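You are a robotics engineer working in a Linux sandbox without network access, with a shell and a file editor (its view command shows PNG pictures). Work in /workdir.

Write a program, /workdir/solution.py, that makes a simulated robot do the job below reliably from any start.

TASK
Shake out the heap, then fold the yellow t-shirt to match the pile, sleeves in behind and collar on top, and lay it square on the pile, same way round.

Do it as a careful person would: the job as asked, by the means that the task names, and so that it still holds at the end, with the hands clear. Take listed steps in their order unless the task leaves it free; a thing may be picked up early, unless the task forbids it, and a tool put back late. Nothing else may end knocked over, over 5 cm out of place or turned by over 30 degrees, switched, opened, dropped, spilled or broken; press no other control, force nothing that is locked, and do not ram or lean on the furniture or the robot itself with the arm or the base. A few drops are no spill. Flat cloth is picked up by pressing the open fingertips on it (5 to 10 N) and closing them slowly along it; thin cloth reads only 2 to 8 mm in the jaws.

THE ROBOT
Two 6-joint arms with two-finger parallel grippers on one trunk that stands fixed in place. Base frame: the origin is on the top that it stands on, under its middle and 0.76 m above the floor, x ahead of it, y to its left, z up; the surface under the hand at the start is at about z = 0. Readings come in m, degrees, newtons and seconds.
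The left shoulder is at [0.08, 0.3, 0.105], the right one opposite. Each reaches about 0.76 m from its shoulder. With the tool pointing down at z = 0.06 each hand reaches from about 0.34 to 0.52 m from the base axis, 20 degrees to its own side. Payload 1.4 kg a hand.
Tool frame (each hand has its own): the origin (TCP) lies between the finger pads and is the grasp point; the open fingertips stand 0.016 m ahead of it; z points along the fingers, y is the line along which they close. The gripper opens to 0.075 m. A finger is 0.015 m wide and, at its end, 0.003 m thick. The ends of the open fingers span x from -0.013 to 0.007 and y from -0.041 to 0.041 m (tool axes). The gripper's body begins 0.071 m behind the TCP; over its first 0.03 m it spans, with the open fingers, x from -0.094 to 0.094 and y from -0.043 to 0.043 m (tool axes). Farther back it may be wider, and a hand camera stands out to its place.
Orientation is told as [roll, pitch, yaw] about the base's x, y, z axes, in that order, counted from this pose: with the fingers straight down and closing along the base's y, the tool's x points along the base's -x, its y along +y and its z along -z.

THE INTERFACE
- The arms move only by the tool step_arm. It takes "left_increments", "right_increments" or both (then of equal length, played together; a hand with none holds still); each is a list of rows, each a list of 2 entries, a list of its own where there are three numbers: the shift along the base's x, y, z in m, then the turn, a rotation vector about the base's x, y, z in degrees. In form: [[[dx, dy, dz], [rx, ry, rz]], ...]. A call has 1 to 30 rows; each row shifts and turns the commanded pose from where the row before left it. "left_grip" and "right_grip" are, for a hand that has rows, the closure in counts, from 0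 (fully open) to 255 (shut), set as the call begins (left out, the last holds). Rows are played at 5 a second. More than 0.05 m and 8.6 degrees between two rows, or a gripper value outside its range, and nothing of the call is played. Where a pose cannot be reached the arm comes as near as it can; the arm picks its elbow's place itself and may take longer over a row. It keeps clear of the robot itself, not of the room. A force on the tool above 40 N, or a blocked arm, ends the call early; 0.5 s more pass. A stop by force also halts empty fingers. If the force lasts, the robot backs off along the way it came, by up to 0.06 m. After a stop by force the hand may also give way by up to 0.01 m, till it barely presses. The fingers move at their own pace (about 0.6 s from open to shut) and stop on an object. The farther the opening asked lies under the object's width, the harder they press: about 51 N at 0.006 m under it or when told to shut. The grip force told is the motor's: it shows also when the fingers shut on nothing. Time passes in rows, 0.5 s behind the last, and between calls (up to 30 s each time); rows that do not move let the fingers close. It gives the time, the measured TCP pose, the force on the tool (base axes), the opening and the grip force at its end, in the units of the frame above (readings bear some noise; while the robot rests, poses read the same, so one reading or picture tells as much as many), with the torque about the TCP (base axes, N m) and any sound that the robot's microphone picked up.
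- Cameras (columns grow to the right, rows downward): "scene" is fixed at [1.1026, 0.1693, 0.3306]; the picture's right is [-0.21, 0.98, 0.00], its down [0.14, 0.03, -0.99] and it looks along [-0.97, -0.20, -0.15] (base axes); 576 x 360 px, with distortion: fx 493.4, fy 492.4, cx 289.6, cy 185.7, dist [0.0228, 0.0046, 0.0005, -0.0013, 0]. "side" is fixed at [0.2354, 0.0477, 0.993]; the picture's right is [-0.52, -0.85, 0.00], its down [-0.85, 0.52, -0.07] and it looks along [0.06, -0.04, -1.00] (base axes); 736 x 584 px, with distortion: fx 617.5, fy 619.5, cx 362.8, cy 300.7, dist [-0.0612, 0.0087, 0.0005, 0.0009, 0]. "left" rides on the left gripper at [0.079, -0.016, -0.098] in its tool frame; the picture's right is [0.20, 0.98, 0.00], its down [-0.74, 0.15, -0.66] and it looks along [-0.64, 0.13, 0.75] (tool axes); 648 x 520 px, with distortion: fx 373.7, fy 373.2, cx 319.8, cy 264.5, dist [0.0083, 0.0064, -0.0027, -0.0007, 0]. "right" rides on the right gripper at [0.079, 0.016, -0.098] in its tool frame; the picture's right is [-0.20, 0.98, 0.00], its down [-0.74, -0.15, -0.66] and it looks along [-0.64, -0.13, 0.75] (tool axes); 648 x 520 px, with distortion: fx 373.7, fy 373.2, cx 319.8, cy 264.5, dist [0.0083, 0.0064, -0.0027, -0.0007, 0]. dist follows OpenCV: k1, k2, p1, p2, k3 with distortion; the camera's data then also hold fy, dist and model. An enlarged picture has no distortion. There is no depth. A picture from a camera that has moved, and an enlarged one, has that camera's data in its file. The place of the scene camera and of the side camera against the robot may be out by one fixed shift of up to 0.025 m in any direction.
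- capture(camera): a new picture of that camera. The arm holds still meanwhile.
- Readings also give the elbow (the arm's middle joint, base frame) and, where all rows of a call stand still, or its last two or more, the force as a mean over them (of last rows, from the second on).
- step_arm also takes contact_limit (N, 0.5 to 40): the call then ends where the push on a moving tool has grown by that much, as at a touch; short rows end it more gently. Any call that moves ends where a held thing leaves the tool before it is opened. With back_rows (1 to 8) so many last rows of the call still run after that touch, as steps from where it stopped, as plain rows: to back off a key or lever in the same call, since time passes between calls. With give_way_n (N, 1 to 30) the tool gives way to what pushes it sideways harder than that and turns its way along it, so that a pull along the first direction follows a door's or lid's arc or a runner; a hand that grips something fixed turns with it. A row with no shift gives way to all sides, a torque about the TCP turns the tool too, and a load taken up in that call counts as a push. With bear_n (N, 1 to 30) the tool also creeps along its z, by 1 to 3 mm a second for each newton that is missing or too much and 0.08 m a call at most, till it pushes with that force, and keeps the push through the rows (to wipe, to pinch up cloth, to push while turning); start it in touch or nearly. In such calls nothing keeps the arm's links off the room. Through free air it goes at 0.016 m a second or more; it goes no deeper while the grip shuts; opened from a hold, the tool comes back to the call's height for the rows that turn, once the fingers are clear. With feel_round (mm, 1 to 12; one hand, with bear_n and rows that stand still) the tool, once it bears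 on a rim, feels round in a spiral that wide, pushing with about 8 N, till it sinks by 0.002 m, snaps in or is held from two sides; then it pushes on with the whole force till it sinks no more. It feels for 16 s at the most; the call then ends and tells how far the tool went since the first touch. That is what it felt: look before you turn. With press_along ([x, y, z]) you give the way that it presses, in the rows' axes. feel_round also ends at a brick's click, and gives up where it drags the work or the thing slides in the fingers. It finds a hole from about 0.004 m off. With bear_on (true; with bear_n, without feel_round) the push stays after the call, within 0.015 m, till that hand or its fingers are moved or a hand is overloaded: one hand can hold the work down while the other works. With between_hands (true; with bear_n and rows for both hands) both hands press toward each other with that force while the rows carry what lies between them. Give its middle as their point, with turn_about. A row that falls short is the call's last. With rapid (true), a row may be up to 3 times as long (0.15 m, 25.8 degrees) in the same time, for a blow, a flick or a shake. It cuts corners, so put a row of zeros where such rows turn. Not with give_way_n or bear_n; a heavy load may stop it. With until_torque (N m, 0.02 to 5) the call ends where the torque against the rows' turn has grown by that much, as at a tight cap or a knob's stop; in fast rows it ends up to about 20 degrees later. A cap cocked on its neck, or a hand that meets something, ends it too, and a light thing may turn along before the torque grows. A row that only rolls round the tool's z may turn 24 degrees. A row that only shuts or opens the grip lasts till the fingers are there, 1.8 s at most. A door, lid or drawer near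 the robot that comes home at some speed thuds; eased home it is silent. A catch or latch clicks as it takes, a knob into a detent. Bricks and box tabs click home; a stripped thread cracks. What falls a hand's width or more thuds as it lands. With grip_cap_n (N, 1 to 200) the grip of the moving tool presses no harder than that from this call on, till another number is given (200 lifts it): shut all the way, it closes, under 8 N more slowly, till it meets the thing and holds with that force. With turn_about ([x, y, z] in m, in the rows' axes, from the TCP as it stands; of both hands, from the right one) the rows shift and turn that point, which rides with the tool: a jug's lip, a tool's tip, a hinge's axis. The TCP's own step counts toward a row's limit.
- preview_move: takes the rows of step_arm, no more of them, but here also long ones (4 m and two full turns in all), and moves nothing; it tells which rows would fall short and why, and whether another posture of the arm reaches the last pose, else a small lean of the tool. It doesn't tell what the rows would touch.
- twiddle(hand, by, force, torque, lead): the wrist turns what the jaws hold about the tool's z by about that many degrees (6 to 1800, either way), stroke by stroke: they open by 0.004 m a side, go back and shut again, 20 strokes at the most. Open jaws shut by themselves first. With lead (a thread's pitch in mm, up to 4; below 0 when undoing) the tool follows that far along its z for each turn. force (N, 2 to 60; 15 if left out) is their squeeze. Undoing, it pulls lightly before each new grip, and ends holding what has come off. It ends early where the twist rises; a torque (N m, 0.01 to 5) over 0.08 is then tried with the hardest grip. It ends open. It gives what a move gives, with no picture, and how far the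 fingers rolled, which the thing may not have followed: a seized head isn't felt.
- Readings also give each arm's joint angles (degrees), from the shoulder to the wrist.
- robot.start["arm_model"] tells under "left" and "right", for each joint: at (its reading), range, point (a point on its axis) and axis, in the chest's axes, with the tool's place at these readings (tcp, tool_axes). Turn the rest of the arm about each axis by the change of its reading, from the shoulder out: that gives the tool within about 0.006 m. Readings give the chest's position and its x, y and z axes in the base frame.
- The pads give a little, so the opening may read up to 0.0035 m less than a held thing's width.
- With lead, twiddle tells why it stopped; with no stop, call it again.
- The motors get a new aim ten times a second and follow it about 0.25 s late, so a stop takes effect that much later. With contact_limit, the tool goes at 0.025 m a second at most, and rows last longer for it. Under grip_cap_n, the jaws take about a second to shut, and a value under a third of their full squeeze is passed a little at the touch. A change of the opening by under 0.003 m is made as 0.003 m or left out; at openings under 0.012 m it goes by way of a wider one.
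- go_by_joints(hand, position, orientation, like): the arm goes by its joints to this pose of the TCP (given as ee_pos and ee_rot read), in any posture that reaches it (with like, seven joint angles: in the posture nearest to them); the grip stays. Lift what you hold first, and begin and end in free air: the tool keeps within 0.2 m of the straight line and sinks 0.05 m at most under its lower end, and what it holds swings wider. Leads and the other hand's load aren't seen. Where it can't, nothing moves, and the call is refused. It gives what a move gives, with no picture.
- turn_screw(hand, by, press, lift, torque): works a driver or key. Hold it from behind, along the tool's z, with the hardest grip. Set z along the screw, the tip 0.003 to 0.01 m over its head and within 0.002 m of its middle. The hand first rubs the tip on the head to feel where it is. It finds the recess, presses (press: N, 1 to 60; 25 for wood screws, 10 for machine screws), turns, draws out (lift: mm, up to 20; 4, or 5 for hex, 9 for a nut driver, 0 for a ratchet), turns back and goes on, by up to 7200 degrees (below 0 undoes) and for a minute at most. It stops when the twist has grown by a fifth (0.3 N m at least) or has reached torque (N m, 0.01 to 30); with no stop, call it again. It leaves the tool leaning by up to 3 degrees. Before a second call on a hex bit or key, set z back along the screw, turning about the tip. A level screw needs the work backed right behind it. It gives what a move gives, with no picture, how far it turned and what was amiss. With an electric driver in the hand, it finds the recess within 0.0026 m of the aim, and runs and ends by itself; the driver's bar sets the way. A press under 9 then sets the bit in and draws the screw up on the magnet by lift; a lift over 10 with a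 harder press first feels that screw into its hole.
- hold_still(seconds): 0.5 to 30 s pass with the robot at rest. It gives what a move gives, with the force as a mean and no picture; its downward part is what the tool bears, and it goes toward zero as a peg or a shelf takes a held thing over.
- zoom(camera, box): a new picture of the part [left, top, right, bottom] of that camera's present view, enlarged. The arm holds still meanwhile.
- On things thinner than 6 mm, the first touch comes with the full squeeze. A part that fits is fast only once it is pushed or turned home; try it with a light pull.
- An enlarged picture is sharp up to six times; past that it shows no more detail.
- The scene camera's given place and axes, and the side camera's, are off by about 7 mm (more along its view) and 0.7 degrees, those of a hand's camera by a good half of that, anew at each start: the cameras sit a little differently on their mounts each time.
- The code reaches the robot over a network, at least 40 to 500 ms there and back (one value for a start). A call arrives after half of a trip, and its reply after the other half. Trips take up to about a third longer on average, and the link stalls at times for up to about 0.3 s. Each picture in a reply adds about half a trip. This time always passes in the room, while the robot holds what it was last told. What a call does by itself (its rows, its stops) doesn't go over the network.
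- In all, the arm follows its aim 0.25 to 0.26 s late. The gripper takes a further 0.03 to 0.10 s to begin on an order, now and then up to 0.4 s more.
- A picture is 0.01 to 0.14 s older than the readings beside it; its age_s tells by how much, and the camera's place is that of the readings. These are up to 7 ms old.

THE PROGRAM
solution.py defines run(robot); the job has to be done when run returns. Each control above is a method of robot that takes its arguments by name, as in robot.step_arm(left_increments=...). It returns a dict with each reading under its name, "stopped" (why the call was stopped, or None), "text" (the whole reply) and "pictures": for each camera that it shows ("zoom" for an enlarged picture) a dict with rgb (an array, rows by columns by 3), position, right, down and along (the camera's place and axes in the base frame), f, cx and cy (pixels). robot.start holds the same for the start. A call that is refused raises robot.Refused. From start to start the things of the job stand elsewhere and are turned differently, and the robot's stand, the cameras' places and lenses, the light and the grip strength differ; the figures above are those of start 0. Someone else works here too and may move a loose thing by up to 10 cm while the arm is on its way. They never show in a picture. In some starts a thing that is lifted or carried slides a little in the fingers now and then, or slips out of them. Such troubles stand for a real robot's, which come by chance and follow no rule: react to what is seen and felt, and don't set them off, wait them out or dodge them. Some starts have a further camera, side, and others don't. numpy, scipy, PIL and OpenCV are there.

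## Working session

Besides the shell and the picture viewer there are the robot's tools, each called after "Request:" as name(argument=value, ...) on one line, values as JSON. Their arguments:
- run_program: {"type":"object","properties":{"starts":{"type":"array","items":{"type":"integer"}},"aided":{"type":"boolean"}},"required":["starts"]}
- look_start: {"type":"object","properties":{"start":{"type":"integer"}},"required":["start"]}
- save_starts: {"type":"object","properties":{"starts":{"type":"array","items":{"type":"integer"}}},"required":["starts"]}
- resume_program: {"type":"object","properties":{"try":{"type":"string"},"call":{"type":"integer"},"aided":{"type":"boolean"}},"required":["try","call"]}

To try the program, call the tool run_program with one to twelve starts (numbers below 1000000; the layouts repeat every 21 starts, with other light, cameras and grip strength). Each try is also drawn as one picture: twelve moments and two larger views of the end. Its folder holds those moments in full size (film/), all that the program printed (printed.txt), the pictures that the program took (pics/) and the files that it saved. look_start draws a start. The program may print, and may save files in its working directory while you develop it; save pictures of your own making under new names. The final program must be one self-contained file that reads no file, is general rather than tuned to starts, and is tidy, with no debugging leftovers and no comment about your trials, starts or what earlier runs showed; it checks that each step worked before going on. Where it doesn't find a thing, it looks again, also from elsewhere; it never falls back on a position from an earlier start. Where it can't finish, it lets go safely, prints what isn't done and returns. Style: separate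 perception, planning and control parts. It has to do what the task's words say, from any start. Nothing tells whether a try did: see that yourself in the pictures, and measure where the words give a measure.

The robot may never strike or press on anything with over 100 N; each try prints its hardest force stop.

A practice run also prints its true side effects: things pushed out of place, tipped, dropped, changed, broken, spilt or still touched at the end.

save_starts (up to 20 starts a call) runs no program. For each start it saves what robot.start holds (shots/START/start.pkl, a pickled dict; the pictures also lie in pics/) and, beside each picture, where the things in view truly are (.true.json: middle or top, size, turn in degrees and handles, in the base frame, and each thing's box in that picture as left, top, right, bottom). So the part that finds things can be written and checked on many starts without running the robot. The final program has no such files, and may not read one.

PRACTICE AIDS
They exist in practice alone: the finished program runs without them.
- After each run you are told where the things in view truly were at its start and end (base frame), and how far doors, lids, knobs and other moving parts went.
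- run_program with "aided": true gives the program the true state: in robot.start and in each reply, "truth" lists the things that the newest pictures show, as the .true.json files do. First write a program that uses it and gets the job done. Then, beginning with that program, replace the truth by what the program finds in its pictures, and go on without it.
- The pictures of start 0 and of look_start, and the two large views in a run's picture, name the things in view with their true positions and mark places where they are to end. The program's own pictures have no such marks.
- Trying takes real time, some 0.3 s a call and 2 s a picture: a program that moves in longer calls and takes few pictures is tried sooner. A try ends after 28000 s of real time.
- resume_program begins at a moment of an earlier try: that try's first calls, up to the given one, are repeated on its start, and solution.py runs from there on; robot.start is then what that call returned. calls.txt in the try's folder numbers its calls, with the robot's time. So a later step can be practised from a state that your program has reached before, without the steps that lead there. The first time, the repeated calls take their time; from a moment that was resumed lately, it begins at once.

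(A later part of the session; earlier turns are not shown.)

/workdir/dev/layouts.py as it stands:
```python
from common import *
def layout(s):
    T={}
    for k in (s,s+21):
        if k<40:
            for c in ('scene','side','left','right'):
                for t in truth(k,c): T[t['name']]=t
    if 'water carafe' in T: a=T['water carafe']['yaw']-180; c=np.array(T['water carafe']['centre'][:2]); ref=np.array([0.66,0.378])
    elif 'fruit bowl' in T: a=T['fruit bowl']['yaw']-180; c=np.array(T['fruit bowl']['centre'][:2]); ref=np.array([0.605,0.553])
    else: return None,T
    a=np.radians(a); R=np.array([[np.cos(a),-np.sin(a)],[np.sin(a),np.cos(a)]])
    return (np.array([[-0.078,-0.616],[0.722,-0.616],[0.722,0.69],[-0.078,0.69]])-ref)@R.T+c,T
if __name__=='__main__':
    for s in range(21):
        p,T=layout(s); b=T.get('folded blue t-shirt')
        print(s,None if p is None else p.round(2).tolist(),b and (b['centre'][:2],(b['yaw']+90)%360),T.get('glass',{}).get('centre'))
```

```bash
cd /workdir/dev; cat src/z_hooks.py; cat exps/w2.py; cat build.py; cat ed.py; diff src_039/c_planning.py src/c_planning.py
```

```text
# ---- development hooks (not part of the final program)
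import builtins, time as _time, os as _os, pickle as _pickle, traceback as _tb
def print(*a,**k):
    with open('log.txt','a') as f: builtins.print(*a,file=f)
def _r(x,n=3):
    if isinstance(x,Frame): return (_r(x.origin),round(wrap(x.angle),1))
    if isinstance(x,np.ndarray): return np.round(x,n).tolist()
    if isinstance(x,dict): return {k:_r(v,n) for k,v in x.items()}
    if isinstance(x,(tuple,list)): return [_r(v,n) for v in x]
    if isinstance(x,(float,np.floating)): return round(float(x),4)
    return x
class _Spy:
    def __init__(s,robot): s.r=robot; s.start=robot.start; s.Refused=robot.Refused; s.n=0; s.t0=_time.time(); s.truth={}; s.t=0
    def __getattr__(s,k): return getattr(s.r,k)
    def capture(s,camera):
        r=s.r.capture(camera=camera); s.n+=1
        for t in r.get('truth') or []: s.truth[t['name']]=t
        print('[%d] pic %s'%(s.n,camera)); return r
    def step_arm(s,**k):
        l=s.r.step_arm(**k); s.n+=1; s.t=l['time_s']
        names=[f.name for f in _tb.extract_stack()]; tag=[n for n in names if n in('park','hover','pinch','carry','shake','release','peer','stroke','push')]
        o='[%d] %-7s t=%.1f w=%.0f'%(s.n,tag[-1] if tag else '',l['time_s'],_time.time()-s.t0)
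        for h in HANDS:
            if h+'_increments' in k:
                R=Rotation.from_euler('xyz',l[h+'_ee_rot'],degrees=True).as_matrix()@DOWN
                o+=' |%s%d %s %s F%s g%s'%(h[0],len(k[h+'_increments']),_r(np.array(l[h+'_ee_pos'])+R@TIP),[round(v) for v in l[h+'_ee_rot']],[round(v) for v in l[h+'_wrist_force']],l[h+'_grip_width'])
        extra=[x for x in l['text'].split('\n') if x and not x.startswith(('time_s','left_','right_','chest','left joints','right joints','stops so far'))]
        print(o.replace(', ',','),('## '+str(extra)[:400]) if extra else '',('STOPPED '+str(l['stopped'])) if l['stopped'] else ''); return l
def _watch(name,show):
    f=globals()[name]
    def g(*a,**k):
        r=f(*a,**k); print('   ',name,str(show(r,a)).replace(', ',',')); return r
    globals()[name]=g
def _mv(name):
    f=globals()[name]
    def g(*a,**k):
        t=_time.process_time(); r=f(*a,**k); m=r if r is None or isinstance(r,Move) else r[0]
        print(('    MOVE' if m else '    none'),name[5:]+('-hem' if a[-1] is BY_HEM else ''),'  cpu %.1f'%(_time.process_time()-t),m and str({h[0]:_r(p[[GRIP,RELEASE]],2) for h,p in m.paths.items()}).replace(', ',','))
        return r
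    globals()[name]=g
for _n in list(globals()):
    if _n.startswith("plan_") and _n!='plan_pair': _mv(_n)
    elif _n.startswith('find_') and _n not in('find_folded','find_edges','find_neck','find_overhangs') or _n in('offset_seen','roomiest','pile_stands','off_square','untidiness','worst_of','corrected'): _watch(_n,lambda r,a:_r(r))
_watch('find_edges',lambda r,a:_r(r[:2]))
_watch('find_overhangs',lambda r,a:[np.nan_to_num(np.round(np.array(x)*1000),nan=99).astype(int).tolist() for x in r])
_watch('suited',lambda r,a:(list(r[0]),_r(r[1])))
_look=Eyes.look
def _look2(self,*a,**k):
    sc=_look(self,*a,**k); spy=self.robot; y=spy.truth.get('yellow t-shirt')
    print('    LOOK %d views %d area %.4f centre %s shift %s'%(spy.n,len(sc.views),sc.area,_r(sc.centre),_r(self.shift)), y and 'TRUTH c %s top %s open %s neck %s own %s'%(y['centre'],y['top_z'],y['lies_open'],y['neck'],y['own_corners']))
    im=np.zeros(MAP_SHAPE+(3,),np.uint8); best=np.zeros(MAP_SHAPE)
    for v in sc.views:
        m=np.where(v.laid(v.labels,sc.z)==UNSEEN,0,v.steepness()+(v.name=='side')); b=m>best
        im[b]=v.laid(v.rgb,sc.z,True)[b]; best[b]=m[b]
    cv2.imwrite('map_%03d.png'%spy.n,im[...,::-1]); np.savez_compressed('lab_%03d.npz'%spy.n,labels=sc.labels,z=sc.z,room=self.room.labels)
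    if spy.t>MAX_T: raise Unfinished('dev time limit')
    return sc
Eyes.look=_look2
_rel=Arms.release
def _rel2(self,hands,*a):
    spy=self.robot
    if PRE_SIDE and 'side' in spy.start['pictures']:
        v=View('side',spy.capture('side')['pictures']['side']); cv2.imwrite('pre_%03d.png'%spy.n,v.laid(v.rgb,CLOTH_Z,True)[...,::-1])
    if PRE_SCENE: spy.capture('scene')
    return _rel(self,hands,*a)
Arms.release=_rel2
_shk=Arms.shake
def _shk2(self,hands):
    r=_shk(self,hands)
    if PRE_SCENE: self.robot.capture('scene')
    return r
Arms.shake=_shk2
_cry=Arms.carry
def _cry2(self,paths):
    r=_cry(self,paths)
    if PRE_SCENE and 0.13<next(iter(paths.values()))[-1][2]<ALOFT_MAX:
        self.robot.capture('scene'); y=self.robot.truth.get('yellow t-shirt'); print('    ALOFT',y and (y['own_corners'],y['neck']))
    return r
Arms.carry=_cry2
ALOFT_MAX=0.3; PRE_SCENE=True; PRE_SIDE=False
MAX_T=300
_run=run
def run(robot):
    robot.start.setdefault('pictures',{})
    key='scene' in robot.start['pictures'] and str(robot.start['left_ee_pos'])+str(robot.start['right_ee_pos'])+str(np.round(robot.start['pictures']['scene']['position'],4).tolist())
    v=VARIANTS.get(key,{}); globals().update({k:eval(x) if isinstance(x,str) else x for k,x in v.items()}); print('variant',v,_os.getcwd())
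    spy=_Spy(robot)
    try: _run(spy)
    except Exception: print(_tb.format_exc())
    for cam in ('scene',): spy.capture(cam)
    print('END',_r({k:{a:b for a,b in t.items() if a!='box'} for k,t in spy.truth.items() if 'shirt' in k}))
ALOFT_MAX=0; PRE_SCENE=False; PAT=True; STOP=True
def snap(spy,cam,point,radius,name):
    if cam not in spy.start['pictures']: return
    p=spy.start['pictures'][cam]; d=np.asarray(point)-p['position']; z=d@p['along']; c=np.array([d@p['right'],d@p['down']])*p['f']/z+(p['cx'],p['cy']); r=radius*p['f']/z
    H,W=p['rgb'].shape[:2]; r=min(r,H/2-1); c=np.clip(c,r,(W-r-1,H-r-1))
    try: z=spy.r.zoom(camera=cam,box=[int(c[0]-r),int(c[1]-r),int(c[0]+r),int(c[1]+r)])['pictures']['zoom']['rgb']; spy.n+=1
    except Exception as e: print('no zoom',repr(e)[:200]); return
    cv2.imwrite('snap_%03d_%s.png'%(spy.n,name),z[...,::-1])
JOB=[None]
_gl=Eyes.glance
def _gl2(self,z):
    sc=_gl(self,z); spy=self.robot
    if z>PILE_TOP and sc.views:
        v=sc.views[0]; cv2.imwrite('hold_%03d.png'%spy.n,v.laid(v.rgb,z,True)[...,::-1]); np.savez_compressed('hlab_%03d.npz'%spy.n,labels=sc.labels,z=z); y=spy.truth.get('yellow t-shirt')
        print('    HOLD',spy.n,_r(JOB[0].pile),y and (y['top_z'],y['centre'],y['neck'],y['own_corners']))
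        snap(spy,'scene',at(JOB[0].pile.world(FOLDED_MIDDLE),0.06),0.17,'hold')
        if HANDPICS:
            for h in HANDS: spy.capture(h)
    return sc
Eyes.glance=_gl2; HANDPICS=False
_ls=Job.lay_square
def _ls2(self,down):
    global MAX_T
    if STOP: MAX_T=1e9
    return _ls(self,down)
Job.lay_square=_ls2
def _ends(job,name):
    for cam in ('side','scene'): snap(job.eyes.robot,cam,at(job.pile.world(FOLDED_MIDDLE),0.05),0.17,name)
    worst_of(find_overhangs(job.scene,job.pile,near_side(job.pile)))
_done=Job.done
def _done2(self):
    JOB[0]=self; r=_done(self)
    if self.history[-1]=='wrap':
        print('    DONE',r); _ends(self,'end')
        if PAT and self.scene.z>PILE_TOP:
            F=self.pile; hand=min(HANDS,key=lambda h:norm(F.world(FOLDED_MIDDLE)-BASE[h])); ways=[]
            for ut in ((0.07,-0.06),(0.16,-0.06),(0.16,0),(0.07,0),(0.07,0.06),(0.16,0.06)):
                p=F.world(ut); b=bearing(hand,p); far=norm(p-BASE[hand])
                if far>0.7 or far<0.24: continue
                h=b; w=reaching(hand,p,0.058,h,np.zeros(2)); ways+=[raised(w,0.055),raised(w,0.02),w,w,raised(w,0.055)]
            if ways:
                self.arms.travel({hand:[leant(hand,*pose_of(raised(ways[0],0.05)))]},0.07); self.arms.play({hand:[leant(hand,*pose_of(w)) for w in ways+[raised(ways[-1],0.05)]]})
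                self.scene=self.eyes.look(self.scene.z); print('    PATTED',_done(self)); _ends(self,'pat')
        return r or STOP
    return r
Job.done=_done2
MAX_T=160; LAY_BARS=(0.45,0.55,0.7,9)
"""build.py [variants.py] [exps/x.py]: dev build with hooks; build.py final: clean build"""
import sys,glob,numpy as np
from common import load
src=''.join(open(f).read() for f in sorted(glob.glob('/workdir/dev/src/[a-e]_*.py')))
if sys.argv[1:]!=['final']:
    V={}; extra=''
    for a in sys.argv[1:]:
        if a.startswith('exps/'): extra+=open(a).read(); continue
        g={}; exec(open(a).read(),g)
        for s,v in g['V'].items():
            st=load(s); V[str(st['left_ee_pos'])+str(st['right_ee_pos'])+str(np.round(st['pictures']['scene']['position'],4).tolist())]=v
        assert len(V)==len(g['V'])
    src+=open('/workdir/dev/src/z_hooks.py').read()+'VARIANTS=%r\n'%V+extra
open('/workdir/solution.py','w').write(src)
def sub(f,a,b,n=1):
    s=open('/workdir/dev/src/'+f).read(); assert s.count(a)>=1,(f,a); assert n==0 or s.count(a)==n,(f,a,s.count(a)); open('/workdir/dev/src/'+f,'w').write(s.replace(a,b))
def cut(f,a,b,new):
    s=open('/workdir/dev/src/'+f).read(); i=s.index(a); j=s.index(b,i) if b else len(s); open('/workdir/dev/src/'+f,'w').write(s[:i]+new+s[j:])
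G,P,C,D,J,Z='a_geometry.py','b_perception.py','c_planning.py','d_control.py','e_job.py','z_hooks.py'
13c13
< GO_ON, REST, SHAKE = range(3)
---
> GO_ON, REST, SHAKE, AIM = range(4)
17,22c17,19
< LAY_X, BOTH_REACH = 0.15, 0.64
< SHOULDER_RUN, COLLAR_RUN = 0.08, 0.012
< TUCK_LIFT, TUCK_ONWARD, TUCK_STRETCH, TUCK_HEM = 0.17, 0.025, 0.025, 0.044
< CREASE, CREASE_HALF, SPLAY = 0.235, 0.045, 30
< BITE, BITE_INSET, BITE_SCOOP, BITE_LEAN = 0.06, 0.02, 12, 20
< HANG = 0.205
---
> LAY_X, FAR_REACH = 0.15, 0.757
> SHOULDER_RUN = 0.08
> ASLANT, SPLAY = 40, 30
24,31c21,31
< TURNS = (90, -90)
< LAY_TURN, LAY_STRETCH, HEM_U = 0.215, 0.005, 0.012
< WAIST, WAIST_HALF = 0.224, 0.112
< HALVING = ((-0.02, 0.24, 5), (-0.005, 0.205, 10), (0.07, 0.16, 15), (0.15, 0.08, 20), (0.195, 0.035, 25), (0.212, 0.014, 25))
< FLANK_U, FLANK_HALF, FLANK_LINE, FLANK_END, FLANK_BITE = 0.118, 0.062, 0.081, 0.07, 0.06
< WRAPPING = ((0.0, 0.335, 30), (0.06, 0.28, 30), (0.14, 0.2, 30), (0.14, 0.15, 30), (0.115, 0.105, 30), (0.05, 0.052, 35), (0, 0.028, 35))
< LANDING = ((-0.03, HANG + 0.03, 5), (-0.015, HANG - 0.005, 10), (0.06, HANG - 0.045, 15), (0.14, 0.085, 25), (0.185, 0.04, 25),
<            (0.202, 0.022, 25))
---
> 
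> # Halving: where the hands take the shirt, and their way down as (u, z, lean).
> WAIST, WAIST_HALF, WAIST_BITE = 0.224, 0.112, 0.034
> HALVING = ((-0.06, 0.24, 5), (-0.04, 0.205, 10), (0.06, 0.16, 15), (0.15, 0.08, 20), (0.195, 0.035, 25), (0.212, 0.014, 25))
> 
> # Wrapping: where the hands take the halved shirt and leave it, and their way down as
> # (distance across the pile from where they leave it, height over the pile, lean).
> FLANK_U, FLANK_HALF, FLANK_LINE, FLANK_END, FLANK_BITE = 0.1225, 0.07, 0.087, 0.061, 0.06
> WRAPPING = ((-0.05, 0.335, 30), (0.0, 0.27, 30), (0.06, 0.205, 30), (0.16, 0.165, 30), (0.16, 0.135, 30),
>             (0.12, 0.095, 30), (0.05, 0.052, 35), (0, 0.028, 35))
> AIM_GAIN, AIM_LIMITS = 0.7, np.array([(0.035, 0.025), (0.03, 0.06), (0.03, 0.06)])
37,38c37
< BY_TOP, BY_SHOULDERS = Hold(0, 0.04, 0.01, 0, 0.01), Hold(0, 0.036, 0.01, 0, -0.006)
< BY_HEM, BY_COLLAR = Hold(0.018, 0.044, -0.008, 80, -0.004), Hold(0, 0.026, 0.006, 0, -0.004)
---
> BY_TOP, BY_HEM = Hold(0, 0.04, 0.01, 0, 0.01), Hold(0.018, 0.044, -0.008, 80, -0.004)
72a72,76
> def withdrawn(hand, waypoint, up):
>     """The waypoint raised, and drawn back out of the cloth the way that the fingers lean."""
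>     return backed(hand, waypoint - way(0.03 * pose_of(waypoint).rot[:2, 2], 0, 0), up)
> 
> 
121c125
<                         backed(hand, path[-1], 0.04), backed(hand, path[-1], 0.11)]
---
>                         withdrawn(hand, path[-1], 0.04), withdrawn(hand, path[-1], 0.11)]
164c168
< def viewpoint(hand, target):
---
> def viewpoint(hand, target, distance):
170c174
<     tips = target - 0.43 * sight - rots @ CAMERA
---
>     tips = target - distance * sight - rots @ CAMERA
172,173c176,177
<     cost = (slant + 25 * strain(hand, tips, rots, 0.2) + 0.05 * np.abs(q - LOOK_JOINTS[hand]).sum(1)
<             + 1000 * np.maximum(0.22 - tips[:, 2], 0))
---
>     cost = (slant + 25 * strain(hand, tips, rots, 0.11) + 0.05 * np.abs(q - LOOK_JOINTS[hand]).sum(1)
>             + 1000 * np.maximum(0.11 - tips[:, 2], 0))
177c181
< def awkward(hand, places, nearest):
---
> def awkward(hand, places):
180c184
<     return ((np.maximum(nearest - reach, 0) / 0.02) ** 2 + (np.maximum(reach - 0.56, 0) / 0.06) ** 2
---
>     return ((np.maximum(0.2 - reach, 0) / 0.02) ** 2 + (np.maximum(reach - 0.56, 0) / 0.06) ** 2
184c188
< def roomiest(room, footprint, wished, handled, nearest=0.2):
---
> def roomiest(room, footprint, wished, handled):
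195c199
<             cost += awkward(hand, places, nearest) + room.cramped(places)
---
>             cost += awkward(hand, places) + room.cramped(places)
233,235c237,239
< def shoulder_edges(scene, collar, run=SHOULDER_RUN):
<     """A place on each shoulder's edge, so far from the collar: left and right, looking into the cloth."""
<     return np.array([border_place(scene, collar.frame.world((0, side * 0.05)), side * collar.frame.axes[1], run)
---
> def shoulder_edges(scene, collar):
>     """A place on each shoulder's edge: left and right, looking into the cloth."""
>     return np.array([border_place(scene, collar.frame.world((0, side * 0.05)), side * collar.frame.axes[1], SHOULDER_RUN)
288c292
<     handled = [(hand, u, SIDE[hand] * t) for hand in HANDS for u, t in ((depth, half), later)]
---
>     handled = [(hand, u, SIDE[hand] * t) for hand in HANDS for u, t in ((depth, half), (WAIST, 0.1), later)]
302,354d305
< def plan_smooth(scene, room, edges, hold):
<     """Lifts the shirt by two places of its top edge, shakes it out and draws it onto the table away
<     from the robot, hem first. None if the hands cannot get at the places."""
<     found = edge_grips(scene, room, edges, hold, 0.05)
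<     if found is None:
<         return None
<     grips, half = found
<     end = SHIRT_LENGTH - below_collar(half)
<     handled = [(hand, u, SIDE[hand] * half) for hand in HANDS for u in (0.01, end)]
<     lay = roomiest(room, HEM_FIRST, Frame((LAY_X + 0.02, 0), 0), handled, 0.248)
<     aloft = station(lay, half, np.mean, 0.38)
<     stations = ((aloft + 0.04, 0.22, 25), (aloft, 0.49, 25), (0.01, end + 0.035, 25), (0.02, end - 0.045, 25),
<                 (end - 0.11, 0.125, 25), (end - 0.02, 0.055, 20), (end, 0.028, 20))
<     legs = {hand: [grip, raised(grip, 0.025)]
<             + [reaching(hand, lay.world((u, SIDE[hand] * half)), z, lay.angle, lean * lay.axes[0])
<                for u, z, lean in stations] for hand, grip in grips.items()}
<     paths = best_paths([(0, legs)], 0.04, room, 20)
<     return paths and Move(paths, hold.opening, SHAKE, False, CLOTH_Z)
< 
< 
< def plan_tuck(scene, room, laid, sides):
<     """Takes the shirt on the line of one side's fold, lifts it till that side hangs, and lays it down
<     again with the side behind the body. Gives the move and where the collar will be, or None."""
<     frame, heading = laid.frame, wrap(2 * laid.frame.angle) / 2
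< truncated lines 278-288 >
...      places = [bite(scene, frame.world((u, side * line)), heading, 0.034) for u, line in zip(ends, lines)]
<         if not room.free(places).all():
<             continue
<         options, outward = [], side * frame.axes[1]
<         for hands in (HANDS, HANDS[::-1]):
<             legs = {}
<             for hand, place, end in zip(hands, places, (-1, 1)):
<                 grip, taut = level_grip(hand, place, heading, 15)[0], place + end * TUCK_STRETCH / 2 * frame.axes[0]
<                 legs[hand] = [grip, raised(grip, 0.025)] + [
<                     pointing(taut + t * outward, z, angle_of(-outward), lean, heading)
<                     for t, z, lean in ((-0.125, TUCK_LIFT, 10), (-0.1, 0.68 * TUCK_LIFT, 20),
<                                        (onward - 0.045, 0.05, 20), (onward, 0.014, 20))]
<             options.append((0, legs))
<         paths = best_paths(options, 0.03, room)
<         if paths:
<             return Move(paths, 0.034, GO_ON, True, STRIP_Z), frame.origin + onward * outward
<     return None
< 
< 
372,375c323,327
< def within_reach(places, z):
<     """The hands' places at a height, shifted together so that neither is too near its arm's foot or too far."""
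<     nearest = np.interp(z, (0.1, 0.38), (0.15, 0.225))
<     farthest = SHOULDER[0] + math.sqrt((FULL_REACH + 0.015) ** 2 - (z - SHOULDER[1]) ** 2)
---
> def within_reach(places, z, back):
>     """The shift that keeps both hands' places at a height from being too near their arms' feet or too
>     far. Low down they only give way in the direction back, and rise so as to draw the cloth no less far."""
>     nearest = np.interp(z, (0.25, 0.32, 0.38), (0.17, 0.21, 0.225))
>     farthest = SHOULDER[0] + math.sqrt(FAR_REACH ** 2 - (z - SHOULDER[1]) ** 2)
377c329
<     for hand in 3 * HANDS:
---
>     for hand in 4 * HANDS * int(z > 0.12):
379,380c331,334
<         shift += (np.clip(reach, nearest, farthest) - reach) * unit(bearing(hand, places[hand] + shift))
<     return {hand: place + shift * min(1, 0.06 / (norm(shift) + 1e-9)) for hand, place in places.items()}
---
>         outward = unit(bearing(hand, places[hand] + shift))
>         shift += (np.clip(reach, nearest, farthest) - reach) * outward if z > 0.25 else (
>             back * max(reach - farthest, 0) * max(-outward @ back, 0))
>     return at(shift, norm(shift) * np.interp(z, (0.17, 0.2, 0.25, 0.3), (0, 0.5, 0.5, 0)))
383c337
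< def plan_pair(scene, room, source, half, scoop, stations):
---
> def plan_pair(room, source, half, stations):
385,388c339,340
<     that frame through stations: (frame, height, the fingers' lean toward its back). The fingers lean
<     that way by the scoop as they close. None if the arms cannot."""
<     ground, splay = PILE_TOP * (scene.z > PILE_TOP), SPLAY * (0.13 - half) / 0.085
<     if not (ground or room.free(source.world([(0, half), (0, -half)])).all()):
---
>     that frame through stations: (frame, height, the fingers' lean toward its back). None if the arms cannot."""
>     if not room.free(source.world([(0, half), (0, -half)])).all():
389a342
>     splay = SPLAY * (0.13 - half) / 0.085
396,400c349,354
<         onward = [reaching(hand, (within_reach(places(frame), z) if z > 0.12 else places(frame))[hand], z,
<                            heading + wrap(frame.angle - source.angle), vec(-lean, -side * splay) @ frame.axes)
<                   for frame, z, lean in stations]
<         grip = level_grip(hand, places(source)[hand], heading, 15, ground, np.clip(onward[0][4], -30, 30))[0]
<         grip[5] = -scoop * source.axes[0] @ unit(heading + 90)
---
>         onward = []
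>         for frame, z, lean in stations:
>             tip = at(places(frame)[hand], z) + within_reach(places(frame), z, frame.axes[0])
>             onward.append(reaching(hand, tip[:2], tip[2], heading + wrap(frame.angle - source.angle),
>                                    vec(-lean, -side * splay) @ frame.axes))
>         grip = level_grip(hand, places(source)[hand], heading, 15, 0, np.clip(onward[0][4], -30, 30))[0]
405c359
<         for legs in itertools.product(*([leg(hand, side * SIDE[hand], turn) for turn in TURNS] for hand in HANDS)):
---
>         for legs in itertools.product(*([leg(hand, side * SIDE[hand], turn) for turn in (90, -90)] for hand in HANDS)):
411,426c365
< def plan_fold(scene, room, shirt, goal, floor):
<     """Takes a strip or a folded shirt at two places of its crease, lifts it till both halves hang, and
<     draws it down, ends first, so that it comes to lie at the goal. floor is the height it is laid on."""
<     if isinstance(shirt, Laid):
<         source, scoop = shirt.frame.ahead(CREASE), 0
<     else:
<         source, scoop = shirt.frame.ahead((shirt.length + FOLDED_LENGTH) / 2 - BITE_INSET), BITE_SCOOP
<     ground = PILE_TOP * (scene.z > PILE_TOP)
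<     stations = [(source.ahead(-0.05), ground + 0.11, 0)]
<     stations += [(frame, max(floor, ground) + LANDING[0][1], 5) for frame in between(source.ahead(-0.1), goal.ahead(LANDING[0][0]))]
<     stations += [(goal.ahead(u), floor + z, lean) for u, z, lean in LANDING[1:]]
<     paths = plan_pair(scene, room, source, CREASE_HALF, scoop, stations)
<     return paths and Move(paths, BITE, REST, True, floor + FOLDED_Z)
< 
< 
< def plan_halve(scene, room, laid, goal):
---
> def plan_halve(room, laid, goal):
433,455c372,375
<     paths = plan_pair(scene, room, source, WAIST_HALF, 0, stations)
<     return paths and Move(paths, 0.034, REST, True, STRIP_Z)
< 
< 
< def plan_double(scene, room, edges, goal):
<     """Lifts the open shirt by its shoulders, shakes it out, lays its lower half down, hem first, and its
<     upper half back over that, so that it lies at the goal."""
<     found = edge_grips(scene, room, edges, BY_SHOULDERS, 0.098)
<     if found is None:
<         return None
<     grips, half = found
<     held = below_collar(half)
<     hang = SHIRT_LENGTH - held + LAY_STRETCH
<     turned = 1 if abs(wrap(goal.angle - angle_of(edges[0] - edges[1]) + 90)) < 90 else -1
<     heading = wrap(goal.angle + 90 - 90 * turned)
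<     stations = ((0.07, 0.22), (0.1, 0.48), (HEM_U - 0.01, hang + 0.025), (HEM_U + 0.07, hang - 0.05),
<                 (LAY_TURN, hang + HEM_U + 0.02 - LAY_TURN), (LAY_TURN, FOLDED_LENGTH - held - 0.01), (0.12, 0.09),
<                 (held + 0.012, 0.045), (held, 0.026))
<     legs = {hand: [grip, raised(grip, 0.025)]
<             + [reaching(hand, goal.world((u, turned * SIDE[hand] * half)), z, heading, 20 * unit(heading))
<                for u, z in stations] for hand, grip in grips.items()}
<     paths = best_paths([(0, legs)], 0.04, room, 20)
<     return paths and Move(paths, BY_SHOULDERS.opening, SHAKE, False, STRIP_Z)
---
>     halves = np.arange(min(WAIST_HALF, laid.waist - 0.022), 0.06, -0.005)
>     half = next((t for t in halves if room.free(source.world([(0, t), (0, -t)])).all()), 0.06)
>     paths = plan_pair(room, source, half, stations)
>     return paths and Move(paths, WAIST_BITE, REST, True, HALVED_Z)
463,475c383,385
< def plan_wrap(scene, room, halved, pile):
<     """Takes the halved shirt on the line of one side's fold and lifts it till it hangs. Lays the other
<     side on the pile, the body back over that, and the held side behind the body as it comes down."""
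<     for side in sorted((1, -1), key=lambda side: norm(flank(pile, side, 0.1).origin)):
<         source, goal = flank(halved.frame, side, FLANK_LINE), flank(pile, side, FLANK_END)
<         stations = [(source.ahead(-0.05), 0.11, 0), (source.ahead(-0.12), 0.25, 10)]
<         stations += [(frame, PILE_TOP + WRAPPING[0][1], WRAPPING[0][2])
<                      for frame in between(source.ahead(-0.14), goal.ahead(-WRAPPING[0][0]))]
<         stations += [(goal.ahead(-d), PILE_TOP + z, lean) for d, z, lean in WRAPPING[1:]]
<         paths = plan_pair(scene, room, source, FLANK_HALF, 0, stations)
<         if paths:
<             return Move(paths, FLANK_BITE, REST, True, PILE_TOP + FOLDED_Z, TWO_LAYERS)
<     return None
---
> def near_side(pile):
>     """The side of the pile that faces the robot."""
>     return min((1, -1), key=lambda side: norm(flank(pile, side, 0.1).origin))
478,480c388,446
< def halving_place(room, laid, pile, turn):
<     """A frame for the halved shirt on the table, turned from the open one's toward the pile's by so much at most."""
<     angle = 180 - turn if abs(wrap(laid.frame.angle)) > 90 else turn
---
> def plan_wrap(room, halved, pile):
>     """Takes the halved shirt on the line of one side's fold and lifts it till it hangs. Lays the other
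>     side on the pile, the body back over that, and the held side behind the body as it comes down."""
>     source, goal = flank(halved.frame, near_side(pile), FLANK_LINE), flank(pile, near_side(pile), FLANK_END)
>     stations = [(source.ahead(-0.05), 0.11, 0), (source.ahead(-0.12), 0.26, 10)]
>     stations += [(frame, PILE_TOP + WRAPPING[0][1], WRAPPING[0][2])
>                  for frame in between(source.ahead(-0.14), goal.ahead(-WRAPPING[0][0]))]
>     stations += [(goal.ahead(-d), PILE_TOP + z, lean) for d, z, lean in WRAPPING[1:]]
>     paths = plan_pair(room, source, FLANK_HALF, stations)
>     return paths and Move(paths, FLANK_BITE, AIM, False, PILE_TOP + FOLDED_Z, TWO_LAYERS)
> 
> 
> def halves_of(*edges):
>     """The mean of what is seen in each half of some edges. The other half's stands in for a hidden one."""
>     seen = [half[np.isfinite(half)] for half in np.split(np.array(edges), 2, axis=1)]
>     return vec(*(half.mean() if len(half) > 2 else np.concatenate(seen + [[0]]).mean() for half in seen))
> 
> 
> def corrected(aim, overhangs):
>     """The aim for laying the shirt once more, after it came down with these overhangs. An aim is three
>     shifts (along the pile, toward the near side): of the whole way down, and of its upper part alone
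>     for the hand at the collar's end and for the one at the crease."""
>     far_ahead, near_ahead = halves_of(overhangs.crease, overhangs.crease, -overhangs.collar)
>     whole = vec(-near_ahead, -overhangs.neck)
>     across = 2 * (halves_of(overhangs.far) - whole[1])
>     across = across.mean() + np.clip(across - across.mean(), -0.012, 0.012)
>     change = np.vstack([whole, np.c_[[2 * (near_ahead - far_ahead)] * 2, across]])
>     return np.clip(aim + AIM_GAIN * change, -AIM_LIMITS, AIM_LIMITS)
> 
> 
> def aimed(paths, room, pile, aim):
>     """The hands' way down onto the pile, shifted by as much of an aim as the arms allow."""
>     axes, planned = pile.axes * [[1], [near_side(pile)]], np.array(list(paths.values()))
>     shifts = np.zeros_like(planned)
>     for path, shift in zip(planned, shifts):
>         upper = np.interp(path[:, 2] - PILE_TOP, (0.06, 0.13), (0, 1))[:, None]
>         shift[:, :2] = (aim[0] + upper * aim[2 if pile.local(path[-1, :2])[0] > FLANK_U else 1]) @ axes
>     for i, tips in enumerate((planned + shifts).swapaxes(0, 1)):
>         shifts[:, i, :3] += within_reach(dict(zip(paths, tips[:, :2])), tips[0, 2], axes[1])
>     shares = np.linspace(1, 0, 5)
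>     troubles = trouble(paths, planned[:, None] + shares[:, None, None] * shifts[:, None], room)
>     share = ndimage.minimum_filter1d(shares[(troubles < troubles[-1] + 20).argmax(0)], 3)
>     return dict(zip(paths, planned + share[:, None] * shifts))
> 
> 
> def parted(paths):
>     """The hands' paths up to the end of their highest stretch, and from there on."""
>     heights = next(iter(paths.values()))[:, 2]
>     top = np.flatnonzero(heights > heights.max() - 0.001)[-1]
>     return ({hand: path[part] for hand, path in paths.items()} for part in (slice(top + 1), slice(top, None)))
> 
> 
> def backward(paths):
>     return {hand: path[-2::-1] for hand, path in paths.items()}
> 
> 
> def halving_place(room, laid):
>     """A frame for the halved shirt on the table, aslant so that the hands get at either side's fold."""
>     angle = 180 - ASLANT if abs(wrap(laid.frame.angle)) > 90 else ASLANT
484,527d449
< 
< 
< def hinged(hand, frame, z, turn, tilt, lean):
<     """The waypoint of a tool that holds a crease across a frame, and its cost. It is tilted along the
<     crease and leant about it, toward the collar, as nearly as wished as the arm allows."""
<     heading = heading_for(hand, frame.origin, frame.angle + turn)
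<     tilts, leans = np.meshgrid(np.arange(-40, 81, 2), lean + np.arange(-30, 41, 3))
<     rots = about(2, frame.angle) @ about(1, leans) @ attitude(turn, tilts)
<     elbow = joints_for(hand, at(frame.origin, z), rots)[0][..., 2]
<     cost = (np.abs(tilts - tilt) + 0.7 * np.abs(leans - lean) + 25 * strain(hand, at(frame.origin, z), rots)
<             + 3 * np.maximum(42 - elbow, 0))
<     best = np.unravel_index(cost.argmin(), cost.shape)
<     return waypoint_of(frame.origin, z, rots[best] @ DOWN, heading), cost[best], tilts[best]
< 
< 
< def plan_lift(scene, room, package, goal, floor):
<     """Takes the folded shirt by the middle of its crease and draws it down, collar first, so that its
<     frame comes to the goal. floor is the height of what it is laid on."""
<     held = (package.length + FOLDED_LENGTH) / 2 - BITE_INSET
<     source, target = package.frame.ahead(held), goal.ahead(held)
<     ground, hang = PILE_TOP * (scene.z > PILE_TOP), package.length - BITE_INSET
<     run = hang - 0.04
<     stations = [(source.ahead(-0.03), ground + 0.09, 10)]
<     stations += [(frame, max(floor, ground) + hang + 0.025, 15)
<                  for frame in between(source.ahead(-0.12), target.ahead(-run))]
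<     stations += [(target.ahead(u), floor + z, lean) for u, z, lean in (
<         (-0.9 * run, hang - 0.025, BITE_LEAN), (-0.4 * run, 0.5 * hang, BITE_LEAN), (-0.012, 0.045, BITE_LEAN), (0, 0.02, BITE_LEAN))]
<     options = []
<     for hand, turn in itertools.product(HANDS, (90, -90)):
<         tilt = np.clip(hinged(hand, *stations[-1][:2], turn, 0, BITE_LEAN)[2], -40, 40)
<         leg, costs, _ = zip(*(hinged(hand, frame, z, turn, tilt, lean)
<                               for frame, z, lean in [(source, ground, BITE_SCOOP)] + stations))
<         options.append((max(costs) / 20 + costs[0] / 10, {hand: [leg[0], raised(leg[0], 0.025), *leg[1:]]}))
<     paths = best_paths(options, 0.03, room, 2)
<     return paths and Move(paths, BITE, REST, True, floor + FOLDED_Z)
< 
< 
< def halfway(room, pile, turn=90):
<     """A frame for the folded shirt on the table, in which either hand gets at either side. From lying
<     with its collar ahead, it is turned the way that the pile is, by so much at most."""
<     angle = 180 + np.clip(wrap(pile.angle - 180), -turn, turn)
<     footprint = filling([(-0.04, -0.1), (FOLDED_LENGTH, -0.1), (FOLDED_LENGTH, 0.1), (-0.04, 0.1)], 0.02)
<     handled = [(hand, u, side * CREASE_HALF) for hand in HANDS for side in (1, -1) for u in (0.1, FOLDED_LENGTH)]
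<     return roomiest(room, footprint, Frame((0.33, 0), angle).ahead(-0.12), handled)
```

```bash
cd /workdir; ls -d runs/040_* | head -20; d=$(ls -d runs/040_*35*); ls $d | head -40 | tr '\n' ' '; grep -E "find_overhangs|corrected|worst_of|HOLD|find_package|DONE" $d/log.txt | cut -c1-330 | head -40; cat dev/t23.py; cat dev/v40.py
```

```text
runs/040_start0
runs/040_start10
runs/040_start12
runs/040_start17
runs/040_start2
runs/040_start29
runs/040_start3
runs/040_start35
runs/040_start37
runs/040_start5
runs/040_start6
runs/040_start9
calls.txt film film.png hlab_067.npz hlab_072.npz hlab_077.npz hlab_082.npz hold_067.png hold_072.png hold_077.png hold_082.png lab_004.npz lab_015.npz lab_029.npz lab_043.npz lab_056.npz lab_088.npz lab_096.npz log.txt map_004.png map_015.png map_029.png map_043.png map_056.png map_088.png map_096.png pics printed.txt snap_068_hold.png snap_073_hold.png snap_078_hold.png snap_083_hold.png snap_089_end.png snap_090_end.png snap_097_pat.png snap_098_pat.png solution.py     HOLD 67 ([0.733, -0.118], 78.7) (0.099, [0.754, 0.009, 0.062], [0.73, -0.102, 0.044], [[0.732, -0.051, 0.043], [0.712, -0.071, 0.049], [0.739, 0.005, 0.055], [0.724, 0.009, 0.042]])
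    find_overhangs [[99,99,99,99,99,99,99,99,99,99,99,99,99,99,99,99],[-70,-70,-70,-40,-30,-28,-26,-28,-28,-28,-56,-62,-64,-64,-64,99],[8,14,6,0,0,0,99,99,-70,-70,-70,-70],[99,99,99,99,-4,-10,-46,-66,-70,-64,-66,-70],0]
    worst_of 3.1818
    corrected [[0.009,0.0],[-0.025,0.0],[-0.025,0.0]]
    HOLD 72 ([0.733, -0.118], 78.7) (0.094, [0.758, 0.01, 0.062], [0.734, -0.093, 0.043], [[0.721, -0.058, 0.043], [0.714, -0.066, 0.049], [0.749, -0.001, 0.058], [0.728, 0.003, 0.042]])
    find_overhangs [[99,99,99,99,99,99,99,99,99,99,99,99,99,99,99,99],[99,-70,-70,-70,-34,-30,-28,-26,-26,-24,-26,-50,-54,-54,-54,-56],[18,20,18,16,14,12,12,12,99,-70,-70,-70],[99,99,99,-10,-16,-20,-64,-70,-70,-70,-70,-70],0]
    worst_of 3.1818
    corrected [[0.007,0.0],[-0.03,0.0],[-0.03,0.0]]
    HOLD 77 ([0.733, -0.118], 78.7) (0.09, [0.757, 0.003, 0.061], [0.728, -0.104, 0.058], [[0.719, -0.074, 0.043], [0.715, -0.072, 0.052], [0.746, -0.017, 0.059], [0.719, -0.001, 0.042]])
    find_overhangs [[99,99,99,99,99,99,99,99,99,99,99,99,99,99,99,99],[99,-70,-70,-70,-34,-32,-30,-28,-28,-26,-32,-54,-58,-58,-58,99],[-2,4,6,6,4,4,99,99,-60,-70,-70,-70],[99,99,99,99,-6,-12,99,-70,-70,-66,-70,-70],0]
    worst_of 3.1818
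    corrected [[0.018,0.0],[-0.03,0.0],[-0.03,0.0]]
    HOLD 82 ([0.733, -0.118], 78.7) (0.095, [0.761, 0.016, 0.061], [0.73, -0.092, 0.056], [[0.708, -0.048, 0.043], [0.716, -0.06, 0.05], [0.747, -0.001, 0.06], [0.725, 0.013, 0.042]])
    find_overhangs [[99,99,99,99,99,99,99,99,99,99,99,99,99,99,99,99],[99,99,-70,-70,-70,-34,-30,-28,-28,-26,-28,-28,-52,-58,-60,-60],[22,24,24,24,22,18,20,20,-54,-60,-62,-70],[99,99,99,-30,-22,-20,99,-70,-70,99,99,99],0]
    worst_of 2.9091
    find_package [([0.74,-0.095],78.7),0.2232,0.1557,0.0078,0.0027,True]
    DONE False
    find_overhangs [[99,99,99,99,99,99,99,99,99,99,99,99,99,99,99,99],[-20,-16,-18,-20,-18,-16,-14,-14,-12,-12,-12,-12,-14,-14,-16,-16],[22,22,22,22,18,18,14,16,16,16,12,10],[99,99,-10,-18,-18,-20,-20,-22,-24,-20,-24,-28],-10]
    worst_of 1.0
    find_package [([0.74,-0.096],79.2),0.2226,0.1571,0.007,0.0027,True]
    find_overhangs [[99,99,99,99,99,99,99,99,99,99,99,99,99,99,99,99],[-20,-16,-16,-20,-18,-14,-14,-14,-12,-12,-14,-12,-14,-14,-16,-16],[22,22,24,22,18,18,16,16,16,16,12,10],[99,99,-14,-18,-18,-20,-20,-22,-26,-20,-26,-28],-12]
    worst_of 1.0
"""feasibility of halve/wrap for saved starts, and what the side camera sees of the pile (parked / at the landing)"""
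import sys,os,time
from plib2 import *
from layouts import layout
np.set_printoptions(linewidth=200,suppress=True)
_s=m.suited; got=[]
def s2(legs,step,room,slack=8):
    r=_s(legs,step,room,slack); got.append(r); return r
m.suited=s2
def why():
    if not got: print('      no options'); return
    paths,eff=min(got[:2],key=lambda g:g[1]); tr=np.sqrt(m.trouble(paths,np.array(list(paths.values())),room)); print('      effort',round(eff,1),len(tr))
    bad=np.flatnonzero(tr>3)
    for i in bad[::max(1,len(bad)//3)][:4]:
        ps={h:m.pose_of(p[i]) for h,p in paths.items()}
        print('     ',i,round(tr[i],1),[(h[0],np.round(p.tip,2).tolist(),np.round(m.joints_for(h,*p)[0]).astype(int).tolist(),round(float(m.strain(h,*p)),1)) for h,p in ps.items()],'gap',round(m.clearance(*(m.balls(h,*p) for h,p in ps.items())).min(),3))
for kv in sys.argv[2:]:
    if '=' in kv: setattr(m,kv.split('=')[0],eval(kv.split('=')[1]))
ims=[]
for n in eval('list(['+sys.argv[1]+'])'):
    tp,T=layout(n%21); b=T.get('folded blue t-shirt') or dict(centre=[0.75,0.02],yaw=169); pile=m.Frame(b['centre'][:2],b['yaw']-90).ahead(-0.1115)
    tp=layout(0)[0]+0.02 if tp is None else tp
    room=m.Room(); room.labels[:]=m.OTHER; cv2.fillPoly(room.labels,[np.round(m.cell_of(tp)[:,::-1]).astype(np.int32)],m.TABLE); room.learn_pile(pile)
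    handled=[(h,u,m.SIDE[h]*t) for h in m.HANDS for u,t in((0.012,0.13),(0.224,0.1),(0.4,0.085))]
    lay=m.roomiest(room,m.HEM_FIRST,m.Frame((m.LAY_X,0),0),handled); F=m.Frame(lay.world((0.425,0)),lay.angle+180)
    if 'near' in sys.argv: F=m.roomiest(room,m.COLLAR_FIRST,m.Frame((m.LAY_X,0),0),handled)
    laid=m.Laid(F,0.43,0.15,1,0); goal=m.halving_place(room,laid); o=f'{n} pile {m._r(pile.ahead(0.1115))} goal {m._r(goal.ahead(0.12))}'
    if 'w' not in sys.argv: got.clear(); r=m.plan_halve(room,laid,goal); o+=f' halve {bool(r)} {[round(g[1],1) for g in got]}'
    got.clear(); side=m.near_side(pile); mv=m.plan_wrap(room,m.Halved(goal,0.225,0,0,0),pile); o+=f' wrap {bool(mv)} {[round(g[1],1) for g in got]}'
    if mv:
        G=m.flank(pile,side,m.FLANK_END); d=-np.mean([G.local(p[:,:2])[:,0] for p in mv.paths.values()],0); z=mv.paths['left'][:,2]; k=np.flatnonzero(z>z.max()-0.001)[-1]; o+=' dmax %.3f'%d[k:].max()
        for k in [k for k in sorted(map(int,os.listdir('../shots'))) if k%21==n]:
            pic=load(k)['pictures']['side']; res=[]
            for poses in ({h:m.links(h,m.LOOK_JOINTS[h])[-1] for h in m.HANDS},{h:m.pose_of(p[m.RELEASE]) for h,p in mv.paths.items()}):
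                v=m.View('side',pic); v.labels[:]=m.TABLE
                for h,p in poses.items():
                    for body in m.finger_bodies(p,0.005)+m.arm_bodies(h,p): v._hide(body)
                lab=v.laid(v.labels,0.055); seen=m.sample((lab!=m.UNSEEN).astype(np.float32),pile.world(m.FOLDED_OUTLINE))>0.5; far=m.FOLDED_OUTLINE[:,1]*side<-0.07
                res.append((round(seen.mean(),2),round(seen[far].mean(),2)))
            o+=f' | {k}: {res[0][0]} {res[1]}'
            g=(np.arange(130)+0.5)/130*0.32-0.16; Tt,U=np.meshgrid(g,g); c=m.cell_of(pile.world(np.dstack([U+0.1115,Tt]))).astype(np.float32)
            im=np.dstack([cv2.remap((lab!=0).astype(np.uint8)*200,c[...,1],c[...,0],cv2.INTER_NEAREST)]*3).copy(); cv2.polylines(im,[np.round((m.FOLDED_OUTLINE[:,::-1]-(0,0.1115)+0.16)/0.32*130).astype(np.int32)],True,(0,0,255),1); cv2.putText(im,f'{k} s{side}',(2,12),0,0.4,(255,0,0),1); ims.append(im)
    print(o.replace(', ',','))
    if os.environ.get('WHY'): why()
save('m.png',sheet(ims,12))
if os.environ.get('Q'):
    for i in range(len(mv.paths['left'])):
        print(i,*[(h[0],np.round(p[i,:3],2).tolist(),np.round(m.joints_for(h,*m.pose_of(p[i]))[0]).astype(int).tolist()) for h,p in mv.paths.items()])
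H=dict(HANDPICS=True)
LOW=dict(WRAPPING='WRAPPING[:-2]+((0.05,0.048,40),(0,0.02,45))')
N=dict(FLANK_BITE=0.05,FLANK_END=0.066)
V={2:{},5:LOW,6:N,9:H,10:{},0:{},3:{},12:LOW,17:N,37:{},29:H,35:LOW}
```

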